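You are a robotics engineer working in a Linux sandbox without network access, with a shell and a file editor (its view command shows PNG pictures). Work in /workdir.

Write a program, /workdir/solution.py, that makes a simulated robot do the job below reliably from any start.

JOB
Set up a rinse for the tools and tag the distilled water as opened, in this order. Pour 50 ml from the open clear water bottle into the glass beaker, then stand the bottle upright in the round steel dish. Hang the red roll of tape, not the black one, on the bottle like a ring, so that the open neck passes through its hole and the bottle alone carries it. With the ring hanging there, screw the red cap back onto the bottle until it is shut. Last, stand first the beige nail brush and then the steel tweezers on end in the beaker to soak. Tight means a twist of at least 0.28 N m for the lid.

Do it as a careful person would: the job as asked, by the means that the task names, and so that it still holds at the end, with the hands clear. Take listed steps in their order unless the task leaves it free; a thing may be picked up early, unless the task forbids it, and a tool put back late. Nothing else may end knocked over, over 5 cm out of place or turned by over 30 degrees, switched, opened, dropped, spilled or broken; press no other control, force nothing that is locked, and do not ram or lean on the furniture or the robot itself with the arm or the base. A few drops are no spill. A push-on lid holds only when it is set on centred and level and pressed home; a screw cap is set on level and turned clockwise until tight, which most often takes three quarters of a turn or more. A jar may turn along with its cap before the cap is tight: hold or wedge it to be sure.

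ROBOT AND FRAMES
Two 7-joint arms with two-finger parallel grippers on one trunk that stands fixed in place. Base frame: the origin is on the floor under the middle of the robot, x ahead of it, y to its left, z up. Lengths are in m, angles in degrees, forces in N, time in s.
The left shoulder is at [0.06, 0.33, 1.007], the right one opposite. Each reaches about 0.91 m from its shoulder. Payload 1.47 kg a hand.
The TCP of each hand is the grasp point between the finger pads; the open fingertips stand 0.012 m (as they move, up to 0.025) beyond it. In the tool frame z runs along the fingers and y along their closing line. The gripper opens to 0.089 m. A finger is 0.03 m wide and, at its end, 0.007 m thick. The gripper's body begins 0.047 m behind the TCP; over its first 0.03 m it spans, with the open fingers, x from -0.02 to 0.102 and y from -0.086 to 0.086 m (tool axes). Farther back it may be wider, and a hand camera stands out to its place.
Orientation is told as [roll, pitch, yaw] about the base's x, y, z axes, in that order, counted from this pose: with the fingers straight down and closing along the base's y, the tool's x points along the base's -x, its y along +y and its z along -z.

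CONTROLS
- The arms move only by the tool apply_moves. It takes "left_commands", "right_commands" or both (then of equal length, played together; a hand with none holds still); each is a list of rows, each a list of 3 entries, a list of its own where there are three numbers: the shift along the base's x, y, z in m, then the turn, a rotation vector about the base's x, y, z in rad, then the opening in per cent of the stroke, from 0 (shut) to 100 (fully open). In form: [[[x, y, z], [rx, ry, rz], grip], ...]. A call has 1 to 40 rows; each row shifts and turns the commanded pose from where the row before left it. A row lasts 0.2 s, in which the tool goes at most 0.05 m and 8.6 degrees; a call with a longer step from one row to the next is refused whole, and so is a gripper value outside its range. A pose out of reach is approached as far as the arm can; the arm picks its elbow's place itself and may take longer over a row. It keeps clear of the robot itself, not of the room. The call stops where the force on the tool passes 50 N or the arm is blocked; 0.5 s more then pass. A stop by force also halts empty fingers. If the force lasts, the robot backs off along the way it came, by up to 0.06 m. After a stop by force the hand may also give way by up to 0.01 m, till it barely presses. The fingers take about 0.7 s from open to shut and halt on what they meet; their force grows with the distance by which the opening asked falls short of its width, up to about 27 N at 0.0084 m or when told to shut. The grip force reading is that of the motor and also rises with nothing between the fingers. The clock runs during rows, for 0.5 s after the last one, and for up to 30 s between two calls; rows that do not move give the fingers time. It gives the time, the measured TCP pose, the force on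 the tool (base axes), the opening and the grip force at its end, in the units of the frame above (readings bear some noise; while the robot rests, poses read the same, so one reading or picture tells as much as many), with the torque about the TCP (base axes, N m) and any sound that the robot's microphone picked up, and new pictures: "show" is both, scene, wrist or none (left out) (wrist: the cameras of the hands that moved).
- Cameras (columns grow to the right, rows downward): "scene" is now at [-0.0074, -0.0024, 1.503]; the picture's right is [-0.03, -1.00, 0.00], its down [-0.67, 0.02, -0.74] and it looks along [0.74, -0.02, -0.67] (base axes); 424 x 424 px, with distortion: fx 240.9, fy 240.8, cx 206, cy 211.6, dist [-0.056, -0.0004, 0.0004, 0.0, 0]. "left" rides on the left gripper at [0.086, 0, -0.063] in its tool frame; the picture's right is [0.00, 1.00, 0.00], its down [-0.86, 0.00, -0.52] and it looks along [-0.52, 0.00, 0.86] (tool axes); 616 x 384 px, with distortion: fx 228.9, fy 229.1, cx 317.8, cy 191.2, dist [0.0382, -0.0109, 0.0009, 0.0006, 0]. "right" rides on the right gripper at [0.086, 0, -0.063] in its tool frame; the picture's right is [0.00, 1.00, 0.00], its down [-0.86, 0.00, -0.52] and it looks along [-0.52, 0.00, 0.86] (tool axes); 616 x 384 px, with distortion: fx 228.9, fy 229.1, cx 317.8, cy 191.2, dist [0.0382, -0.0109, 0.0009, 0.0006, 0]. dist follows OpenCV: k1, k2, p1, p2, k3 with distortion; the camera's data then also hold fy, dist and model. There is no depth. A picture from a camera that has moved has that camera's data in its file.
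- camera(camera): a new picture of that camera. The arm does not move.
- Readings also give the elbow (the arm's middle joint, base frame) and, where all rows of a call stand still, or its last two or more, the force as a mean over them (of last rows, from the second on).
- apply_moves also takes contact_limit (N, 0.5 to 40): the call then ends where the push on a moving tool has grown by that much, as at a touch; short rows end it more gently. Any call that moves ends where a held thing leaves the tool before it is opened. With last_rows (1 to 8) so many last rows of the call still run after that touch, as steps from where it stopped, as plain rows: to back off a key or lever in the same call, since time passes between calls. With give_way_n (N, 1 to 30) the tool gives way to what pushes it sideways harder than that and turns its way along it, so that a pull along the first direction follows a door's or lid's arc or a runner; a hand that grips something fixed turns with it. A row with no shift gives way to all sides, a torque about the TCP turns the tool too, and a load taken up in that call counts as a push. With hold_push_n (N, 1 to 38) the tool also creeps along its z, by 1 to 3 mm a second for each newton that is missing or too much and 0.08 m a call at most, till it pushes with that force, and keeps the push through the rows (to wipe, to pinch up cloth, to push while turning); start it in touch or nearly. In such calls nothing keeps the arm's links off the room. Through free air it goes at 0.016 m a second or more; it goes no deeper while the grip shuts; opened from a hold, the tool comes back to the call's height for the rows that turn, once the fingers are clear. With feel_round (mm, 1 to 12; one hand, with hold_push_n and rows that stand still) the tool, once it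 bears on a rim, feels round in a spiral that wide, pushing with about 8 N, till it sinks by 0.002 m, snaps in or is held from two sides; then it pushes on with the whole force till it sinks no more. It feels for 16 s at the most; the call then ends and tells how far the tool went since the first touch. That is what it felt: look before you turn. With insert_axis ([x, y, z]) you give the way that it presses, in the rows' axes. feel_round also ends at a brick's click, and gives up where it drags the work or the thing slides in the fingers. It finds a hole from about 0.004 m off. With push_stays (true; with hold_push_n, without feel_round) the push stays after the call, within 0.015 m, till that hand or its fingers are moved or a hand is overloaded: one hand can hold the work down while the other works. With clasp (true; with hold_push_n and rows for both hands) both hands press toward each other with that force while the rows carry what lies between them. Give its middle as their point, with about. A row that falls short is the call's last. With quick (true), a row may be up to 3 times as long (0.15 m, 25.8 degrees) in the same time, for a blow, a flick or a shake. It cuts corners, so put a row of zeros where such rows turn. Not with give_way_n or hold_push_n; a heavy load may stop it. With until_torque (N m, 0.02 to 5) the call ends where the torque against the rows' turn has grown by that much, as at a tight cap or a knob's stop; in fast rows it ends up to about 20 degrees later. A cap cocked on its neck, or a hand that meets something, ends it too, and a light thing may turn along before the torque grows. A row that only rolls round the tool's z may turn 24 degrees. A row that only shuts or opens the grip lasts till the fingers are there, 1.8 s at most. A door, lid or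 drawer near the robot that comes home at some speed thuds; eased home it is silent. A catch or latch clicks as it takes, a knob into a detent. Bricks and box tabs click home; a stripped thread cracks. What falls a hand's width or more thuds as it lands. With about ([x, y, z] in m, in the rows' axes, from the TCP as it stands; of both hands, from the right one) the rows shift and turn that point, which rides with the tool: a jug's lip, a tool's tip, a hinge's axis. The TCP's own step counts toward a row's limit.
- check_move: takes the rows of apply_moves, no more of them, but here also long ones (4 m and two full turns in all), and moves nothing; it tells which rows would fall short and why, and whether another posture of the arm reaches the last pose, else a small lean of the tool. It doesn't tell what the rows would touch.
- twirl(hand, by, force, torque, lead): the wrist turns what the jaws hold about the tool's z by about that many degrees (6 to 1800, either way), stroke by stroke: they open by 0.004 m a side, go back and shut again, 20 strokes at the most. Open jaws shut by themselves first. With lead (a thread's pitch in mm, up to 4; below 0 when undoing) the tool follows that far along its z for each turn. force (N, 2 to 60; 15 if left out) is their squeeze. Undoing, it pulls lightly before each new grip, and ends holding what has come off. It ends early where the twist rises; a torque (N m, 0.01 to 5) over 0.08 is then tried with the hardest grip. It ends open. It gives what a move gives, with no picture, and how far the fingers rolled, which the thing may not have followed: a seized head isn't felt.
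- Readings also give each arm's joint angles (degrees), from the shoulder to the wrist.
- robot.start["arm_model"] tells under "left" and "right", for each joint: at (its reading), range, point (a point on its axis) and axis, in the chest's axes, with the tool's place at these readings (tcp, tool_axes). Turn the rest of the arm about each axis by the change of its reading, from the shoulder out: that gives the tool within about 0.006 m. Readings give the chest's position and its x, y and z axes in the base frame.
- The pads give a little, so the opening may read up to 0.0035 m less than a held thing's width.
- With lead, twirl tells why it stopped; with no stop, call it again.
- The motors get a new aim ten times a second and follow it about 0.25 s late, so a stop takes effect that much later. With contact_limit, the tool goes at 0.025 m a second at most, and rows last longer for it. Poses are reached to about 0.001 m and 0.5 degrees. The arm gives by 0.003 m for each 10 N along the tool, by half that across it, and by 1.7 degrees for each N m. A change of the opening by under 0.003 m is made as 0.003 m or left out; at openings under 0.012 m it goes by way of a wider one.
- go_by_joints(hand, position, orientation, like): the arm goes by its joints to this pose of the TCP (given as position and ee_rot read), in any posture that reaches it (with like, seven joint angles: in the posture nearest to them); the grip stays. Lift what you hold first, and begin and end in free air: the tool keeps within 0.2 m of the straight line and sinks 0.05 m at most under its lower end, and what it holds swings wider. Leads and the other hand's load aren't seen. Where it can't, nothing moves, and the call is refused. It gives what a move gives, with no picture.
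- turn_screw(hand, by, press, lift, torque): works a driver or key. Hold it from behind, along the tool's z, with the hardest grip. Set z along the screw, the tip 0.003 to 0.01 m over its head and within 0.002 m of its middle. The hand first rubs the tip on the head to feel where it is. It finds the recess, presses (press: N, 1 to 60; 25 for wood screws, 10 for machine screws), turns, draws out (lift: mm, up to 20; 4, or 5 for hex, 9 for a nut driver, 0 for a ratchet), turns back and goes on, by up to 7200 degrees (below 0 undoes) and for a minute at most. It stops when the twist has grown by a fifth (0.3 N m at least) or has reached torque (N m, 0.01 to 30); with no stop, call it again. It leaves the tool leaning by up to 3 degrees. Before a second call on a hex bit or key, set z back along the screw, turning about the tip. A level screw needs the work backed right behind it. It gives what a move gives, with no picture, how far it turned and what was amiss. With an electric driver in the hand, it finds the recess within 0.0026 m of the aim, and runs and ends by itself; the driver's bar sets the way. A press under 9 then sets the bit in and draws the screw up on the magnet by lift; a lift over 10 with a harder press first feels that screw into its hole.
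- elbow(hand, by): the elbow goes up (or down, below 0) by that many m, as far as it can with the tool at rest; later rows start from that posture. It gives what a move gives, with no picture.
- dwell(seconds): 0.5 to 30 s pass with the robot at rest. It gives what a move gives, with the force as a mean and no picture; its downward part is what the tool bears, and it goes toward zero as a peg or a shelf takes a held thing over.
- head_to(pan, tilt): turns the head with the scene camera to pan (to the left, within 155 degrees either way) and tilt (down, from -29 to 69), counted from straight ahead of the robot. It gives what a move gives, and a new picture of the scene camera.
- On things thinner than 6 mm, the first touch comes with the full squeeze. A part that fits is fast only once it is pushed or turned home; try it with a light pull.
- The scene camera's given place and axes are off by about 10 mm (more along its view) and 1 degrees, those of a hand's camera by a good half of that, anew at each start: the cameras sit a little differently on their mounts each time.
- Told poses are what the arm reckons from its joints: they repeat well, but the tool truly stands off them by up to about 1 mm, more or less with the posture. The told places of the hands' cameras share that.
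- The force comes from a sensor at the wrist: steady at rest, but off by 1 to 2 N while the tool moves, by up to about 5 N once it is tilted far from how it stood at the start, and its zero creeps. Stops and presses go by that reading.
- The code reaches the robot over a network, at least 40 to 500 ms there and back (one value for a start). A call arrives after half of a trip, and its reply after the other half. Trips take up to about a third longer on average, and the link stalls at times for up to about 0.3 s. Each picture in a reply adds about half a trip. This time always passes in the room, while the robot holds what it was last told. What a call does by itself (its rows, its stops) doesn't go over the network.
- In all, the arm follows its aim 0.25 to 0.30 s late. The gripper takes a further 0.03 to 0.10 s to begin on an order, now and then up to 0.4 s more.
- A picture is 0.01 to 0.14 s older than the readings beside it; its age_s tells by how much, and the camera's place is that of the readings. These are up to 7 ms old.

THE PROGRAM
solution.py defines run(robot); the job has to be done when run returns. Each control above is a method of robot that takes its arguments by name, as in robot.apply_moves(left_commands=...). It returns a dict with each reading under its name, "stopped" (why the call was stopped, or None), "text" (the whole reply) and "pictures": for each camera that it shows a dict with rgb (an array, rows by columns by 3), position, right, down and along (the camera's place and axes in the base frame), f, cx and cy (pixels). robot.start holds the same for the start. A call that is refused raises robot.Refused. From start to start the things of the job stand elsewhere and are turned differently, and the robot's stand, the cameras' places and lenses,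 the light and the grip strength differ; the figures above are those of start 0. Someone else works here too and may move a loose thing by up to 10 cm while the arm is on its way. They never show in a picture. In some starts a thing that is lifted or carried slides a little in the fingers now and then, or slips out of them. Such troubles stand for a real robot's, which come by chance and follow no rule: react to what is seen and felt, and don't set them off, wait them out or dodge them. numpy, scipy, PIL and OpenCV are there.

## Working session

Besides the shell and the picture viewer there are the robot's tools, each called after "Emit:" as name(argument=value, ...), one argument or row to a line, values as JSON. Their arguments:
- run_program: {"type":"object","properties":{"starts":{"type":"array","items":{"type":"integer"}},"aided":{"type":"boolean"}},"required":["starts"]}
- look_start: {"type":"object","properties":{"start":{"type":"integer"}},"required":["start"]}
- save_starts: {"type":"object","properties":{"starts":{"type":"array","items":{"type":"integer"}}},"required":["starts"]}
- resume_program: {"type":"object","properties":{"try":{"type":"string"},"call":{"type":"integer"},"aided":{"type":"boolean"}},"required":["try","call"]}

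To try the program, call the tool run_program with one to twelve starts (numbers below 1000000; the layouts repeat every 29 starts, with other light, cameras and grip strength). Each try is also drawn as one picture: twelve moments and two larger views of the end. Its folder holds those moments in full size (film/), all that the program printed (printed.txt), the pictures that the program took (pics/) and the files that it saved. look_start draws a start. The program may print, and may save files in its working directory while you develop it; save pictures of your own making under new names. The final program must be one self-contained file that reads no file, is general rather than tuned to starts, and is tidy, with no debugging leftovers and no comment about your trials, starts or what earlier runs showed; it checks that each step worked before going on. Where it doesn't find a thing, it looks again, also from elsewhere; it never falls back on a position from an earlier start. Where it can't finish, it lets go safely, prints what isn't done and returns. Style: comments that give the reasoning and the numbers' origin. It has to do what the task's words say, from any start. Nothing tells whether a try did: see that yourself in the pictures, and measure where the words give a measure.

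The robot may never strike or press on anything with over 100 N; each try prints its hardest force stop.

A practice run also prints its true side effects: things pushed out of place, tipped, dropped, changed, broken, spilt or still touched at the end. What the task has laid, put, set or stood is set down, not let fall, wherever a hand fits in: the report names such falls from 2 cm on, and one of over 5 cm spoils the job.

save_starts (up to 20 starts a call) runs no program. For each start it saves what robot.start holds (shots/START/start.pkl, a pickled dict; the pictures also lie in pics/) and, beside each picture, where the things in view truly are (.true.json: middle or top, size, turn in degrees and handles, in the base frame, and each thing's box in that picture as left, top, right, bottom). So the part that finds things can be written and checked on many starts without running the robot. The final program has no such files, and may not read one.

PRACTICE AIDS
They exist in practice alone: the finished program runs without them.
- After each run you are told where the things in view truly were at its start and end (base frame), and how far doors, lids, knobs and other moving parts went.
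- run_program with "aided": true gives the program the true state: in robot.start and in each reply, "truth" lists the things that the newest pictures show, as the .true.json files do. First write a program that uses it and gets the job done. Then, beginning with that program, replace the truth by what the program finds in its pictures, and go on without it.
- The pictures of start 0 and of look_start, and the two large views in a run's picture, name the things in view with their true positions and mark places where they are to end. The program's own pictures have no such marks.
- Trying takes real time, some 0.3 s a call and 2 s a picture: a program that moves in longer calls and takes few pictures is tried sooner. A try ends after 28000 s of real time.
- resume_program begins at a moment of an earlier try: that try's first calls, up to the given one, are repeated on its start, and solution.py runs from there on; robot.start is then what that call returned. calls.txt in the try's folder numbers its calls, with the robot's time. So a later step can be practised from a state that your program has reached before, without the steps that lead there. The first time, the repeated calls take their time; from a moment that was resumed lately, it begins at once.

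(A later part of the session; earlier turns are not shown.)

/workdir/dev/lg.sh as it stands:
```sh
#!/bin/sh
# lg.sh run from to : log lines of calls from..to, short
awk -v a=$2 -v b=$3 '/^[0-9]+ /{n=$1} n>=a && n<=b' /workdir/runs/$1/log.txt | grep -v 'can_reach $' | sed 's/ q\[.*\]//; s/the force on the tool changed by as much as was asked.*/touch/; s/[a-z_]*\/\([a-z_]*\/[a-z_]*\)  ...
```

```bash
cd /workdir; cat src/c_find*
```

```text
# ------------------------------------------------------------------------------ finding things
# A thing is found in two steps. Its cues are correlated with a map of the bench, made from all
# views at the cue's height; then its outlines are fitted to the edges in each picture.

def ramp(value, low, high):
    return np.clip((value - low) / (high - low), 0, 1)


# Against the bench's colour, red things have a redness near 0.5, the label's stripe -0.5 and the
# brush 0.13. Steel has a yellowness near -0.1, the brush 0.12 and the floor over 0.2.
def red(view):
    return ramp(view.redness, 0.2, 0.35)


def thin_red(view):
    return cv2.dilate(ramp(view.redness, 0.1, 0.22), np.ones((3, 3)))


def thin_teal(view):
    return cv2.dilate(ramp(-view.redness, 0.11, 0.2), np.ones((3, 3)))


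def steel(view):
    return ramp(-view.yellowness, 0.03, 0.07) * ramp(-abs(view.redness), -0.16, -0.11)


def beige(view):
    return (ramp(view.redness, 0.05, 0.09) * ramp(-view.redness, -0.28, -0.21)
            * ramp(view.yellowness, 0.02, 0.06) * ramp(view.redness - view.yellowness, -0.1, -0.05))


def streak(view):
    return ramp(view.thin_dark, 0.05, 0.25)


def bare(view):
    tint = np.maximum(abs(view.redness), abs(view.yellowness))
    return ramp(-tint, -0.06, -0.035) * ramp(view.grey, 0.35, 0.5) * (1 - streak(view))


def ring(inner, outer):
    return lambda u, v: (np.hypot(u, v) >= inner) & (np.hypot(u, v) <= outer)


def slab(length, width, aside=0.0):
    return lambda u, v: (abs(u) <= length / 2) & (abs(v - aside) <= width / 2)


def border(length, width, thickness):
    return lambda u, v: (slab(length + 2 * thickness, width + 2 * thickness)(u, v)
                         & ~slab(length, width)(u, v))


def cylinder(radius, low, top):
    return np.vstack([circle(radius, low), circle(radius, top)])


def rounded(length, width, radius, z):
    arc = circle(radius, z, 20) @ turn(UP, 9)
    return arc + np.sign(arc) * [length / 2 - radius, width / 2 - radius, 0]


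@dataclass(eq=False)
class Outline:
    """The silhouette of a convex body, as an edge or as a line in one of a View's images."""
    body: np.ndarray
    image: str
    contrast: float          # the least that counts; below 0 where the image rises outward
    search: callable = edge_offsets
    tolerance: float = 0.0012
    hidden_by: np.ndarray = None    # another convex body; the part that it overlaps is left out


@dataclass(eq=False)
class Kind:
    name: str
    least: tuple             # the cue score and the outline support that it must reach
    cues: list               # (feature, height, a region that has it, a region that has not)
    outlines: list
    columns: list            # what it fills when it stands: (place along its x, radius, height)
    spheres: list = ()       # what it fills when it is carried
    long: bool = False       # whether it has a heading, along its x
    leftmost: float = 1.0    # the y beyond which the hand that needs it could not take it


def red_body(radius, low, top, **more):
    return Outline(cylinder(radius, low, top), 'red_level', 0.05, **more)


# The red outlines show up to 1 mm inside the true size, as the sides shade off toward them.
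BOTTLE = Kind(
    'bottle', (0.17, 0.5),
    [(thin_red, COLLAR_TOP - 0.001, ring(0.014, 0.018), ring(0.026, 0.032)),
     (thin_teal, LABEL_TOP - 0.002, ring(0.035, 0.040), ring(0.054, 0.060))],
    [red_body(COLLAR_R, COLLAR_LOW, COLLAR_TOP, hidden_by=cylinder(0.0155, COLLAR_TOP + 0.002, BOTTLE_H)),
     # The label's top edge has its teal inside on the far half, and outside on the near half.
     *(Outline(circle(LABEL_R, LABEL_TOP, 60), 'red_level', side * 0.02,
               hidden_by=cylinder(LABEL_R, LABEL_TOP + side * 0.005, LABEL_TOP + side * 0.03))
       for side in (-1, 1))],
    [(0, BOTTLE_R, 0.18), (0, TAPE_R, 0.225), (0, CAP_R, BOTTLE_H + 0.006)],
    [[0, 0, h, BOTTLE_R] for h in (0.04, 0.07, 0.1, 0.13, SHOULDER_H)]
    + [[0, 0, 0.195, 0.023], [0, 0, 0.226, 0.018]] + [[*p, 0.01] for p in circle(0.029, 0.01, 8)])
BEAKER = Kind(
    'beaker', (0.25, 0.65),
    [(streak, BEAKER_H, ring(0.033, 0.036), ring(0.026, 0.030)),
     (streak, BEAKER_H, ring(0.033, 0.036), ring(0.040, 0.044))],
    [Outline(circle(0.0352, BEAKER_H), 'grey', 0.18, line_offsets, tolerance=0.002)],
    [(0, BEAKER_R + 0.003, BEAKER_H)])
DISH = Kind(
    'dish', (0.3, 0.55),
    [(steel, DISH_H - 0.01, ring(0, 0.064), ring(0.082, 0.095))],
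    [Outline(circle(DISH_R, DISH_H, 60), 'warm_level', -0.03)],
    [(0, DISH_R, DISH_H)])
TAPE = Kind(
    'red tape', (0.2, 0.55),
    [(red, TAPE_H, ring(0.023, 0.029), ring(0, 0.015)),
     (red, TAPE_H, ring(0.023, 0.029), ring(0.046, 0.052))],
    [red_body(0.0305, 0.0005, TAPE_H), Outline(circle(TAPE_CORE_R, TAPE_H), 'red_level', -0.05)],
    [(0, TAPE_R, TAPE_H)],
    [[*p, 0.011] for p in circle(0.022, TAPE_H / 2, 8)])
CAP = Kind(
    'cap', (0.35, 0.55),
    [(red, CAP_H, ring(0, 0.015), ring(0.023, 0.029))],
    [red_body(0.0163, 0.0005, CAP_H - 0.0005)],
    [(0, CAP_R, CAP_H)],
    [[0, 0, CAP_H / 2, 0.019]])
NAIL_BRUSH = Kind(
    'nail brush', (0.22, 0.65),
    [(beige, BRUSH[2] - 0.004, slab(0.088, 0.030), border(0.105, 0.048, 0.008))],
    [Outline(np.vstack([rounded(0.095, 0.036, 0.011, z) for z in (0.021, 0.030)]
                       + [rounded(0.089, 0.030, 0.008, BRUSH[2])]), 'red_level', 0.02)],
    [(x, 0.02, BRUSH[2]) for x in (-0.03, -0.01, 0.01, 0.03)],
    [[x, 0, BRUSH[2] / 2, 0.021] for x in (-0.03, -0.01, 0.01, 0.03)], long=True)
STEEL_TWEEZERS = Kind(                                       # their x points to the tips
    'tweezers', (0.45, 0.55),
    [(streak, 0.004, slab(0.1, 0.007), border(0.14, 0.02, 0.006)),
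     (bare, 0.004, slab(0.1, 0.008, 0.015), slab(0.1, 0.005)),
     (bare, 0.004, slab(0.1, 0.008, -0.015), slab(0.1, 0.005))],
    [Outline(np.array([[x, side * y, z] for side in (1, -1)
                       for x, y, heights in ((-0.06, 0.0012, (0, 0.009)), (0.02, 0.0042, (0, 0.009)),
                                             (0.06, 0.0055, (0.004, 0.005))) for z in heights]),
             'grey', -0.04)],
    [(x, 0.008, TWEEZERS[2]) for x in np.linspace(-0.055, 0.055, 8)],
    [[x, 0, TWEEZERS[2] / 2, 0.007] for x in np.linspace(-0.054, 0.054, 7)], long=True, leftmost=0.25)
KINDS = (BOTTLE, BEAKER, DISH, TAPE, CAP, NAIL_BRUSH, STEEL_TWEEZERS)

CELL = 0.002
REACH = np.array([[0.36, -0.76], [0.88, 0.76]])              # the area in which the hands can work


def bench_map(views, feature, height, area):
    """A feature on a level plane, averaged over the views, and where it was seen at all."""
    columns, rows = np.ceil((area[1] - area[0]) / CELL).astype(int)
    cells = np.array([[CELL, 0, area[0, 0]], [0, CELL, area[0, 1]], [0, 0, height], [0, 0, 1]])
    grid = np.stack([*np.meshgrid(np.arange(columns), np.arange(rows)),
                     np.ones((rows, columns))], -1).astype(np.float32)
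    total, weights = np.zeros((2, rows, columns), np.float32)
    for view in views:
        warp = view.lens @ inverse(view.camera)[:3] @ cells
        value, clear = (cv2.warpPerspective(image, warp, (columns, rows),
                                            flags=cv2.INTER_LINEAR | cv2.WARP_INVERSE_MAP)
                        for image in (feature(view), view.clear))
        depth = grid @ warp[2].astype(np.float32)
        weight = clear * (depth > 0.02) / np.maximum(depth, 0.1) ** 2     # near views are sharper
        total += value * weight
        weights += weight
    return total / (weights + 1e-6), (weights > 0.5).astype(np.float32)


def candidates(kind, views, area, floor=BENCH, count=3):
    """The poses within the area at which the kind's cues fit best, with their scores."""
    area = np.minimum(area, [1, kind.leftmost]) + [[-0.1], [0.1]]
    maps = {cue[:2]: None for cue in kind.cues}
    for feature, height in maps:
        value, seen = bench_map(views, feature, floor + height, area)
        maps[feature, height] = value / np.maximum(cv2.blur(seen, (15, 15)), 0.6)
    x, y = np.meshgrid(*[np.arange(-48, 49) * CELL] * 2)
    headings, scores = np.arange(0, 180, 6) if kind.long else [0], []
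    for angle in headings:
        c, s, _ = heading(angle)
        score = 1.0
        for feature, height, *regions in kind.cues:
            has, lacks = (region(c * x + s * y, c * y - s * x) for region in regions)
            kernel = (has / has.sum() - lacks / lacks.sum()).astype(np.float32)
            rim = min(np.argmax(kernel.any(0)), np.argmax(kernel.any(1)),
                      np.argmax(kernel.any(0)[::-1]), np.argmax(kernel.any(1)[::-1]))
            contrast = cv2.filter2D(maps[feature, height], -1, kernel[rim:97 - rim, rim:97 - rim])
            score = score * np.maximum(contrast[50:-50, 50:-50], 0)
        scores.append(score)
    best, which = np.max(scores, 0) ** (1 / len(kind.cues)), np.argmax(scores, 0)
    found = []
    for _ in range(count):
        row, column = np.unravel_index(np.argmax(best), best.shape)
        place = area[0] + 0.1 + CELL * np.array([column, row])
        found.append((best[row, column], pose([*place, floor], turn(UP, headings[which[row, column]]))))
        cv2.circle(best, (int(column), int(row)), 20, -1, -1)
    return found


def silhouette(view, body):
    """Points along the outline that a convex body shows, their pixels and outward normals."""
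    # The outline is taken in a camera turned toward the body, as part of it may be out of view.
    eye = view.camera[:3, 3]
    local = (body - eye) @ axes_from(body.mean(0) - eye, view.camera[:3, 0])
    flat = view.lens[0, 0] * local[:, :2] / np.maximum(local[:, 2:], 0.005)
    a = cv2.convexHull(flat.astype(np.float32), returnPoints=False)[:, 0]
    b = np.roll(a, -1)
    lengths = np.linalg.norm(flat[b] - flat[a], axis=1)
    ends = np.cumsum(lengths)
    marks = np.linspace(0, ends[-1], int(np.clip(ends[-1] / 3, 24, 100)), endpoint=False)
    side = np.searchsorted(ends, marks, 'right')
    edges = body[b[side]] - body[a[side]]
    points = body[b[side]] - ((ends[side] - marks) / lengths[side])[:, None] * edges
    pixels = view.project(points)
    return points, pixels, unit(view.project(points + 0.01 * edges) - pixels)[:, ::-1] * [1, -1]


def sight(view, outline, place, slack):
    """Look for an outline in a picture, up to `slack` from where it should be.

    Returns its visible points, the pixels found for them, their normals times the trust in each,
    and three amounts of outline: that found in its place, that visible, and all of it.
    """
    points, pixels, normals = silhouette(view, apply(place, outline.body))
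    depth = apply(inverse(view.camera), points)[:, 2]
    visible = (depth > 0.02) & (np.min([sample(view.clear, pixels + d * normals)[:, 0]
                                        for d in (-2, 2)], 0) > 0.99)
    if outline.hidden_by is not None:
        hull = cv2.convexHull(view.project(apply(place, outline.hidden_by)).astype(np.float32))
        visible &= [cv2.pointPolygonTest(hull, tuple(p), False) < 0 for p in pixels]
    if not visible.any():
        return None
    whole, points, pixels, normals = len(points), points[visible], pixels[visible], normals[visible]
    scale = view.lens[0, 0] / depth[visible]                             # px to the metre
    reach = round(np.clip(max(slack, 0.002) * scale.mean(), 2.5, 25) * 2) / 2
    image = np.sign(outline.contrast, dtype=np.float32) * getattr(view, outline.image)
    offsets, strength = outline.search(image, pixels, normals, reach, scale)
    found = strength > abs(outline.contrast)
    trust = found / np.sqrt(1 + (offsets / (0.35 * reach)) ** 2)
    hits = found & (abs(offsets) < np.maximum(1.5, outline.tolerance * scale))
    return (points, pixels + offsets[:, None] * normals, normals * trust[:, None],
            scale.mean() * np.array([hits.sum(), len(hits), whole]))


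def fit(kind, views, guess, spread, about=None, slack=0.006):
    """Fit a thing's outlines to the pictures, starting up to `slack` off.

    `spread` is how far the pose may differ from the guess (shifts, then turns in rad) in the
    frame `about`. Returns the pose and the share of the visible outline that was found on it.
    """
    about = guess if about is None else about
    x = np.zeros(6)

    def changed(x):
        return about @ nudge(x) @ inverse(about) @ guess

    for share in (1, 0.6, 0.3, 0.15, 0):
        now = changed(x)
        sightings = [(view, *seen) for view in views for outline in kind.outlines
                     for seen in [sight(view, outline, now, slack * share)] if seen]
        if not sightings:
            return guess, 0.0
        x = gauss_newton(lambda x: np.concatenate(
            [((view.project(apply(changed(x) @ inverse(now), points)) - target) * normals).sum(1)
             for view, points, target, normals, _ in sightings]), x, np.maximum(spread, 1e-6))
    hits, shown, whole = np.array([seen[-1] for seen in sightings]).T
    return changed(x), hits.sum() / max(shown.sum(), 0.3 * whole.max())  # a glimpse counts less


def from_closed_end(views, guess):
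    """Place the tweezers by their closed end, which is dark and abrupt; the tips fade away.

    Also returns how dark the palest stretch of their first half is.
    """
    along, across = np.arange(-0.1, 0.1005, 0.001), np.arange(-0.014, 0.0145, 0.001)
    points = apply(guess, np.stack(np.meshgrid(across, along, 0.004), -1)[:, :, 0, [1, 0, 2]])
    total, weights = np.zeros((2, len(along)))
    for view in views:
        pixels = view.project(points)
        grey = sample(view.grey, pixels)
        around = cv2.morphologyEx(grey, cv2.MORPH_CLOSE, np.ones((1, 15)))
        weight = (sample(view.clear, pixels).min(1) > 0.99) / np.linalg.norm(view.camera[:3, 3] - guess[:3, 3]) ** 4
        total += weight * np.clip(((around - grey) / (around + 0.05))[:, 8:-8].max(1), 0, 0.4)
        weights += weight
    dark = total / (weights + 1e-6)
    # What the darkness is weighed with, in mm from the closed end: bare, body, arms, tips, bare.
    pattern = np.repeat([-1 / 8, 1 / 16, 0.5 / 74, 0, -0.3 / 8], [8, 16, 74, 32, 8])
    scores = np.array([np.correlate(profile, pattern) for profile in (dark, dark[::-1])])
    flipped, start = np.unravel_index(np.argmax(scores), scores.shape)
    middle = along[start + 8] - 0.0005 + TWEEZERS[0] / 2
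    return (guess @ pose(axes=turn(UP, 180 * flipped)) @ pose(middle * X),
            np.percentile(dark[::1 - 2 * flipped][start + 12:start + 68], 10))


def refine(kind, views, guess):
    """Fit a thing that rests on a level surface, at the height of the guess."""
    spread, unbroken = np.array([0.01, 0.01, 0, 0, 0, 0.1 * kind.long]), 1.0
    if kind is STEEL_TWEEZERS:
        (guess, palest), spread[0] = from_closed_end(views, guess), 0
        unbroken = ramp(palest, 0.05, 0.2)               # a row of small parts has gaps
    place, support = fit(kind, views, guess, spread)
    return place, support * unbroken


def find(kind, views, area, floor=BENCH):
    """Where the thing stands, or None: both its cues and its outlines have to be there."""
    best, best_merit = None, 0.0
    for score, guess in candidates(kind, views, area, floor):
        if score > kind.least[0]:
            place, support = refine(kind, views, guess)
            if support > kind.least[1] and score * support > best_merit:
                best, best_merit = place, score * support
    return best


def bench_area(views):
    """The corners of the bench's front part, where there is bare wood and so room for things."""
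    wood = bench_map(views, bare, BENCH, REACH)[0] > 0.5
    front = np.argmax(wood.mean(0) > 0.3)
    rows = np.nonzero(wood[:, front + 10:front + 100].mean(1) > 0.3)[0]
    low = REACH[0] + CELL * np.array([front, rows[0]])
    return np.array([low, [min(low[0] + 0.36, REACH[1, 0]), REACH[0, 1] + CELL * rows[-1]]])
```

```bash
cd /workdir; cat src/b_camera*
```

```text
# ------------------------------------------------------------------------------------- cameras

class Eye:
    """What is learnt about one hand camera: how it really sits, and how it shows the bench."""

    def __init__(self):
        self.mount = np.eye(4)
        self.wood = np.ones(3, np.float32)


class View:
    """One undistorted picture of a hand camera, with the tool's pose when it was taken."""

    def __init__(self, picture, eye, tool, width):
        self.eye, self.tool, self.width = eye, tool, width
        self.lens = np.array([[picture['f'], 0, picture['cx']],
                              [0, picture['fy'], picture['cy']], [0, 0, 1.0]])
        self.told = pose(picture['position'],
                         np.column_stack([picture[k] for k in ('right', 'down', 'along')]))
        self.size = picture['rgb'].shape[1::-1]
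        maps = cv2.initUndistortRectifyMap(self.lens, np.array(picture['dist'], float), None,
                                           self.lens, self.size, cv2.CV_32FC1)
        self.rgb = cv2.remap(picture['rgb'], *maps, cv2.INTER_CUBIC, None, cv2.BORDER_REPLICATE)
        self.covered = cv2.remap(np.ones(self.size[::-1], np.float32), *maps, cv2.INTER_LINEAR)

    @property
    def camera(self):
        return self.told @ self.eye.mount

    def project(self, points, camera=None):
        p = apply(inverse(self.camera if camera is None else camera), points) @ self.lens.T
        return p[..., :2] / np.maximum(p[..., 2:], 1e-3)

    def rays(self, pixels):
        """Directions in the camera's own axes."""
        return np.c_[pixels, np.ones(len(pixels))] @ np.linalg.inv(self.lens).T

    def without(self, bodies):
        """This view, less what the bodies cover. Each is the hull of spheres (x, y, z, radius)."""
        ball = np.vstack([np.roll(circle(1.08, count=12), k, 1) for k in range(3)])
        other = copy.copy(self)
        other.clear = self.clear.copy()
        for spheres in bodies:
            points = (spheres[:, None, :3] + (spheres[:, None, 3:] + 0.003) * ball).reshape(-1, 3)
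            points = points[apply(inverse(self.camera), points)[:, 2] > 0.01]
            if len(points):
                cv2.fillConvexPoly(other.clear, cv2.convexHull(self.project(points).astype(np.int32)), 0)
        return other

    @cached_property
    def clear(self):
        """1 where the picture shows the room, 0 on the hand's own fingers."""
        mask = self.covered.copy()
        tip, inner = tip_reach(self.width), self.width / 2
        plate = [[x, y, z] for x in (-0.016, 0.016) for y in (inner - 0.001, inner + 0.014)
                 for z in (tip - 0.002, tip - 0.05)]
        link = [[x, y, z] for x in (-0.012, 0.016)
                for y, z in ((inner - 0.004, tip - 0.045), (inner + 0.016, tip - 0.04),
                             (0.06 + 0.6 * inner, tip - 0.075), (inner - 0.004, tip - 0.07))]
        for part in (plate, link):
            for side in (1, -1):
                pixels = self.project(apply(self.tool, np.array(part) * [1, side, 1]))
                cv2.fillConvexPoly(mask, cv2.convexHull(pixels.astype(np.int32)), 0)
        return mask

    # Colours are divided by that of the bench, which cancels the camera's cast: bare wood then
    # has equal channels in light and in shadow.
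    @cached_property
    def colour(self):
        return cv2.GaussianBlur(self.rgb.astype(np.float32), (0, 0), 0.7) / self.eye.wood

    @cached_property
    def grey(self):
        return self.colour.mean(2)

    @cached_property
    def redness(self):
        r, g = self.colour[..., 0], self.colour[..., 1]
        return (r - g) / (r + g + 0.1)

    @cached_property
    def yellowness(self):
        g, b = self.colour[..., 1], self.colour[..., 2]
        return (g - b) / (g + b + 0.1)

    @cached_property
    def red_level(self):
        """Unlike the ratio above this is linear, so a blurred edge stays in its place."""
        return self.colour[..., 0] - self.colour[..., 1]

    @cached_property
    def warm_level(self):
        return self.colour[..., 0] - self.colour[..., 2]

    @cached_property
    def thin_dark(self):
        """By what share a line of up to 9 px is darker than its surroundings."""
        around = cv2.morphologyEx(self.grey, cv2.MORPH_CLOSE,
                                  cv2.getStructuringElement(cv2.MORPH_ELLIPSE, (9, 9)))
        return (around - self.grey) / (around + 0.05)


def sample(image, pixels):
    pixels = pixels.astype(np.float32).reshape(len(pixels), -1, 2)
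    return cv2.remap(image, pixels, None, cv2.INTER_LINEAR)


def edge_offsets(image, pixels, normals, reach, scale=None):
    """How far along each normal the image falls most steeply (in px), and by how much."""
    steps = np.arange(-reach - 1.5, reach + 1.6, 0.5)
    profile = sample(image, pixels[:, None] + steps[:, None] * normals[:, None])
    fall = profile[:, :-4] - profile[:, 4:]
    return peak_offsets(fall, steps[2:-2], reach)


def line_offsets(image, pixels, normals, reach, scale):
    """How far along each normal a dark line of 2 mm lies (in px), and by what share it is darker."""
    steps = np.arange(-reach - 0.5, reach + 0.6, 0.5)
    half = 0.001 * scale[:, None]

    def profile(aside):
        return sample(image, pixels[:, None] + (steps + aside)[..., None] * normals[:, None])

    middle = (profile(-0.6 * half) + profile(0 * half) + profile(0.6 * half)) / 3
    beside = np.array([profile(side * (1.3 * half + 2.5)) for side in (1, -1)])
    darker = (beside.min(0) + beside.mean(0) - 2 * middle) / (beside.sum(0) + 0.1)
    # The lens spreads a line over some 3 px, so a thinner one looks paler than it is.
    return peak_offsets(darker * np.clip(1.5 / half, 1, 2.5), steps, reach)


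def peak_offsets(response, steps, reach):
    """The best local peak of each row, nearer ones preferred, to a fraction of a step."""
    before, middle, after = response[:, :-2], response[:, 1:-1], response[:, 2:]
    peaks = np.where((middle >= before) & (middle > after), middle, 0)
    best = np.argmax(peaks * (1 - 0.5 * (steps[1:-1] / reach) ** 2), 1)
    rows = np.arange(len(best))
    a, b, c = before[rows, best], middle[rows, best], after[rows, best]
    fraction = np.clip(0.5 * (a - c) / np.minimum(a - 2 * b + c, -1e-9), -0.5, 0.5)
    return steps[1:-1][best] + fraction * (steps[1] - steps[0]), peaks[rows, best]


def gauss_newton(residuals, x, spread):
    """One least-squares step. Both the residuals and x / spread count as unit normal errors."""
    r = residuals(x)
    slopes = np.stack([(residuals(x + 0.01 * d) - r) / 0.01 for d in np.diag(spread)], 1)
    return x - spread * np.linalg.solve(slopes.T @ slopes + np.eye(len(x)),
                                        slopes.T @ r + x / spread)


def match_features(views):
    """Points of the bench seen in several views: each sighting's point, view and ray."""
    sift = cv2.SIFT_create(1500, contrastThreshold=0.02, enable_precise_upscale=True)
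    rays, codes = [], []
    for view in views:
        keys, code = sift.detectAndCompute(cv2.cvtColor(view.rgb, cv2.COLOR_RGB2GRAY), None)
        sharp = np.array([k.size < 12 for k in keys])
        rays.append(view.rays(np.array([k.pt for k in keys]))[sharp])
        codes.append(np.sqrt(code / code.sum(1, keepdims=True))[sharp])
    first = np.cumsum([0] + [len(r) for r in rays])
    pairs = []
    for i, one in enumerate(views):
        for j, other in enumerate(views[:i]):
            likeness = codes[i] @ codes[j].T
            b, best = likeness.argmax(1), likeness.max(1)
            mutual = likeness.argmax(0)[b] == np.arange(len(b))
            likeness[np.arange(len(b)), b] = -1
            a = np.nonzero(mutual & (1 - best < 0.64 * (1 - likeness.max(1))))[0]   # ratio 0.8
            b = b[a]
            # Keep the pairs whose rays meet near the bench, within twice the cameras' error.
            u, v = rays[i][a] @ one.told[:3, :3].T, rays[j][b] @ other.told[:3, :3].T
            base, normal = other.told[:3, 3] - one.told[:3, 3], np.cross(u, v)
            s, t = ((np.cross(base, w) * normal).sum(1) / ((normal ** 2).sum(1) + 1e-12)
                    for w in (v, u))
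            point = one.told[:3, 3] + u * s[:, None]
            miss = np.linalg.norm(u * s[:, None] - base - v * t[:, None], axis=1)
            good = ((miss < 0.025) & (abs(point[:, 2] - BENCH - 0.07) < 0.13)
                    & (np.minimum(s, t) > 0.15) & (np.maximum(s, t) < 0.8))
            pairs.append(np.c_[a[good] + first[i], b[good] + first[j]])
    pairs = np.vstack(pairs)
    graph = coo_matrix((np.ones(len(pairs)), pairs.T), (first[-1], first[-1]))
    label = connected_components(graph, directed=False)[1]
    seen_in = np.repeat(np.arange(len(views)), np.diff(first))
    sightings = np.bincount(label)
    distinct = np.bincount(np.unique(np.c_[label, seen_in], axis=0)[:, 0])
    keep = ((sightings >= 2) & (sightings == distinct))[label]
    return np.unique(label[keep], return_inverse=True)[1], seen_in[keep], np.vstack(rays)[keep]


def finger_outline():
    """Points on the outline of the open fingers, in tool axes, and points just outside it.

    The figures are the edges as they show in calibrated pictures: the pad's end and its lower
    edge, then the end and the outer edge of the face toward the camera.
    """
    edges = [([9, 44.15, 8.73], [-9, 44.15, 8.73], [0, 0, 1], 8),
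             ([-14.78, 44.15, 2], [-14.78, 44.15, -18], [-1, 0, 0], 10),
             ([15, 47, 8.16], [15, 49.5, 8.16], [0, 0, 1], 3),
             ([15, 51.31, 4], [15, 51.31, -3], [0, 1, 0], 5)]
    points = np.vstack([np.linspace(a, b, n) for a, b, _, n in edges])
    outside = points + np.vstack([[out] * n for _, _, out, n in edges])
    along = points + np.vstack([[unit(np.subtract(b, a))] * n for a, b, _, n in edges])
    return [np.vstack([p, p * [1, -1, 1]]) / 1000 for p in (points, along, outside)]


def calibrate(views):
    """Find how the two cameras really sit on their hands, from views with open fingers.

    The rays to each matched point must meet, and each camera must see its own fingers where
    they are. The first fixes the far field, the second the near field where the grasps happen.
    """
    eyes = list(dict.fromkeys(view.eye for view in views))
    owner = np.array([eyes.index(view.eye) for view in views])
    point, seen_in, rays = match_features(views)
    told = np.array([view.told for view in views])
    focal = views[0].lens[0, 0]

    def misses(x, weight):
        # Besides the two mounts, each view has its own small error: that of the arm's pose.
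        six = x[:12].reshape(2, 6)[owner] + x[12:].reshape(-1, 6)
        origin = (told[:, :3, 3] + np.einsum('vij,vj->vi', told[:, :3, :3], six[:, :3]))[seen_in]
        axes = (told[:, :3, :3] @ Rotation.from_rotvec(six[:, 3:]).as_matrix())[seen_in]
        d = unit(np.einsum('nij,nj->ni', axes, rays))
        across = (np.eye(3) - d[:, :, None] * d[:, None]) * weight[:, None, None]
        terms = np.concatenate([across, across @ origin[..., None]], 2).reshape(-1, 12)
        sums = np.stack([np.bincount(point, t) for t in terms.T], 1).reshape(-1, 3, 4)
        places = np.linalg.solve(sums[..., :3] + 1e-9 * np.eye(3), sums[..., 3:])[..., 0]
        local = np.einsum('nij,ni->nj', axes, places[point] - origin)
        return (local[:, :2] / local[:, 2:] - rays[:, :2]) * focal, local[:, 2]

    def finger_edges(k, x):
        # The brightest of all views shows the black fingers against a light ground.
        own = [view for view in views if view.eye is eyes[k]]
        view, camera = own[-1], own[-1].told @ nudge(x[6 * k:6 * k + 6])
        points, along, outside = (apply(view.tool, p) for p in finger_outline())
        pixels = view.project(points, camera)
        normals = unit(view.project(along, camera) - pixels)[:, ::-1] * [1, -1]
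        normals *= np.sign(((view.project(outside, camera) - pixels) * normals).sum(1))[:, None]
        dark = -np.max([v.rgb.mean(2, dtype=np.float32) for v in own], 0)
        offsets, strength = edge_offsets(dark, pixels, normals, 6)
        target = pixels + offsets[:, None] * normals
        return lambda x: (strength > 15) * ((view.project(
            points, view.told @ nudge(x[6 * k:6 * k + 6])) - target) * normals).sum(1)

    spread = np.r_[np.tile([0.004] * 3 + [0.008] * 3, 2),
                   np.tile([0.0004] * 3 + [0.0007] * 3, len(views))]
    x, weight, fingers = np.zeros(len(spread)), np.ones(len(point)), []
    for stage, scale in enumerate([4, 2, 1, 0.6, 0.4, 0.4, 0.4]):       # px; tightening
        miss, depth = misses(x, weight)
        trust = 1 / (1 + (miss ** 2).sum(1) / scale ** 2) ** (1 if scale > 0.5 else 2)
        weight = trust * (0.4 / np.maximum(depth, 0.1)) ** 2 + 1e-6
        if stage >= 5:
            fingers = [finger_edges(k, x) for k in range(2)]
        finger_trust = [1 / np.sqrt(1 + (f(x) / (7 - stage)) ** 2) for f in fingers]
        x = gauss_newton(lambda x: np.concatenate(
            [(misses(x, weight)[0] * np.sqrt(trust)[:, None]).ravel() / 0.3]
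            + [f(x) * t / 0.6 for f, t in zip(fingers, finger_trust)]), x, spread)
    for k, eye in enumerate(eyes):
        eye.mount = nudge(x[6 * k:6 * k + 6])
    return int((np.linalg.norm(misses(x, weight)[0], axis=1) < 0.5).sum())


def learn_wood(views):
    """Most of the bench within the arms' reach is bare, so its median colour is the wood's."""
    grid = np.stack(np.meshgrid(np.arange(0.5, 0.76, 0.005), np.arange(-0.45, 0.6, 0.005),
                                [BENCH]), -1).reshape(-1, 3)
    for eye in {view.eye for view in views}:
        colours = []
        for view in (v for v in views if v.eye is eye):
            pixels = view.project(grid)
            colours.append(sample(view.rgb, pixels)[sample(view.clear, pixels) > 0.99])
        colours = np.vstack(colours).astype(np.float32) + 1
        level = colours.mean(1, keepdims=True)
        eye.wood = np.median(colours / level, 0) * np.median(level)
```

```bash
cd /workdir; ls runs | tail -12; grep -n 'soak' runs/011_start207/log.txt | head -3; W=190 dev/lg.sh 011_start207 145 185
```

```text
008_start29
008_start58
008_start87
009_start0
010_start101
010_start109
010_start113
010_start116
011_start205
011_start206
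011_start207
011_start208
253:171 0.0 soak_brush/soak/park/go/can_reach 
254:172 257.9 soak_brush/soak/park/go/move l (560.1,440.0,1100.4) x^89.8 w59.5 F[-0.3,-0.3,0.1] q[31,10,-49,86,8,87,-33]
255:173 0.0 soak_brush/soak/reach_for/go/can_reach 
145 198.8 screw_cap/move l (579.5,280.4,1039.7) x^88.5 w34.5 F[-0.7,0.1,-0.1]
146 200.2 screw_cap/touch l (579.9,280.4,1039.6) x^88.5 w34.5 F[-1.2,-0.4,1.2] STOP stopped in row 4 (left hand): touch
>>> screw the cap on: the cap came down on the rim of the neck
147 201.5 back_out/move l (579.9,280.4,1073.0) x^90.4 w34.5 F[-0.9,0.0,-0.3]
148 202.6 release/move r (582.0,284.2,874.2) x^0.0 w88.7 F[-0.1,0.3,-2.0]
149 205.0 back_out/move r (538.7,161.3,903.8) x^0.0 w88.7 F[0.1,0.2,-2.1]
151 207.0 screw_cap/go/move l (531.3,268.8,1076.3) x^88.6 w34.5 F[-0.2,-0.2,0.2]
152 0.0 screw_cap/look left
      TRUE cap (581.0,282.0,1021.0) -> (534.0,270.0,1057.0) yaw 70.0 tilt 0
      fit cap 0.98 at (536.3,271.4,1060.9) lean 1.3 d(1.2,-0.4,2.9) err (2.3,1.4,3.9)
      fit red tape 0.95 at (583.4,284.0,979.0) lean 1.3 d(0.0,-0.1,3.5) err (0.4,0.0,4.0)
154 208.3 screw_cap/go/move r (539.7,161.7,904.4) x^0.0 w88.7 F[-0.1,0.3,-2.2]
155 0.0 hold_bottle/look right
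156 209.9 hold_bottle/move r (558.6,219.1,873.4) x^0.1 w88.7 F[0.0,0.3,-2.0]
157 213.6 hold_bottle/touch r (583.9,284.8,873.3) x^0.0 w88.7 F[0.0,0.1,-1.9]
158 215.2 screw_cap/seize/move r (584.3,284.9,873.6) x^0.0 w69.3 F[0.0,0.2,-1.8]
159 0.0 screw_cap/look left
      TRUE bottle (582.0,284.0,885.0) -> (584.0,285.0,885.0) yaw 54.0 tilt 0
      fit cap 1.00 at (536.7,271.3,1061.2) lean 1.8 d(0.3,0.2,0.3) err (2.7,1.3,4.2)
      fit red tape 1.00 at (584.0,285.3,978.3) lean 1.2 d(0.7,1.2,2.8) err (0.0,0.3,3.3)
160 217.1 screw_cap/move l (579.0,282.5,1040.9) x^90.0 w34.5 F[-0.7,-0.3,0.2]
161 0.0 screw_cap/look left
      TRUE cap (534.0,270.0,1057.0) -> (581.0,284.0,1022.0) yaw 70.0 tilt 1
      fit cap 0.89 at (582.8,285.6,1025.2) lean 2.4 d(-1.5,0.2,-0.4) err (1.8,1.6,3.2)
162 218.3 screw_cap/move l (579.2,282.7,1037.5) x^88.0 w34.5 F[-0.2,0.5,0.5]
163 221.7 screw_cap/touch l (580.4,282.1,1022.0) x^87.6 w34.5 F[-0.2,-0.4,0.6] STOP stopped in row 14 (left hand): touch
164 248.7 screw_cap l (580.8,282.9,1020.0) x^87.7 w51.5 F[-0.3,-0.3,0.0] rolled 248.0 strokes 4 STOP the twist at the wrist rose to the torque asked for
165 249.8 release/move l (580.8,282.9,1020.0) x^87.7 w59.5 F[-0.2,-0.4,0.2]
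166 251.8 back_out/move l (578.8,282.8,1071.4) x^89.7 w59.5 F[-0.6,-0.5,0.3]
167 0.0 screw_cap/look left
      TRUE cap (581.0,284.0,1022.0) -> (583.0,283.0,1000.0) yaw 161.0 tilt 1
168 253.0 release/move r (584.2,284.5,873.7) x^0.0 w88.7 F[0.0,0.2,-2.0]
169 255.7 back_out/move r (539.5,161.2,904.3) x^0.1 w88.7 F[-0.2,0.3,-2.2]
170 0.0 screw_cap/look right
      TRUE bottle (584.0,284.0,886.0) -> (585.0,285.0,885.0) yaw 54.0 tilt 0
      TRUE red tape (583.0,284.0,975.0) -> (585.0,285.0,975.0) yaw -125.0 tilt 1
      TRUE cap (583.0,283.0,1000.0) -> (585.0,285.0,999.0) yaw 161.0 tilt 0
172 257.9 soak_brush/soak/go/move l (560.1,440.0,1100.4) x^89.8 w59.5 F[-0.3,-0.3,0.1]
174 262.6 soak_brush/soak/go/move r (629.0,-477.4,928.1) x^95.1 w60.0 F[0.1,-0.2,-0.1]
175 0.0 soak_brush/reach_for/look right
      fit nail brush 0.94 at (590.0,-448.4,767.0) lean 0.0 d(0.2,4.6,0.0) err (1.0,3.6,0.0)
176 264.4 soak_brush/reach_for/move r (626.0,-469.3,827.6) x^95.2 w60.0 F[0.1,-0.3,-0.1]
177 0.0 soak_brush/reach_for/look right
      fit nail brush 0.81 at (590.7,-449.2,767.0) lean 0.0 d(0.7,-0.8,0.0) err (1.7,2.8,0.0)
178 267.5 soak_brush/reach_for/touch r (623.4,-467.9,779.3) x^94.9 w60.0 F[0.0,-0.1,-0.1]
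179 269.1 soak_brush/soak/seize/move r (623.4,-467.0,779.2) x^94.6 w36.5 F[0.0,-0.1,-0.1]
180 0.0 soak_brush/lift/look right
      TRUE nail brush (589.0,-452.0,767.0) -> (590.0,-449.0,767.0) yaw 152.0 tilt 0
      fit nail brush 0.95 at (591.3,-447.4,767.0) lean 2.8 d(-0.1,2.2,0.1) err (1.3,1.6,0.0)
181 271.1 soak_brush/soak/back_out/move r (622.9,-467.8,899.5) x^94.5 w36.5 F[-0.1,-0.2,-0.7]
182 0.0 soak_brush/lift/look right
      TRUE nail brush (590.0,-449.0,767.0) -> (590.0,-450.0,887.0) yaw 152.0 tilt 0
      fit nail brush 0.96 at (589.3,-446.7,886.3) lean 3.6 d(-1.9,1.6,-1.0) err (-0.7,3.3,-0.7)
184 277.2 soak_brush/go/move r (703.1,-5.5,946.5) x^1.7 w36.5 F[-0.3,-0.1,-2.8]
185 0.0 soak/look right
      TRUE nail brush (590.0,-450.0,887.0) -> (706.0,9.0,910.0) yaw 65.0 tilt 94
      fit nail brush 1.00 at (704.8,9.7,913.9) lean 92.3 d(1.3,-0.5,6.9) err (-1.2,0.7,3.9)
      fit beaker 0.68 at (635.4,97.1,845.0) lean 0.0 d(-1.3,1.5,0.0) err (-0.6,5.1,0.0)?
```

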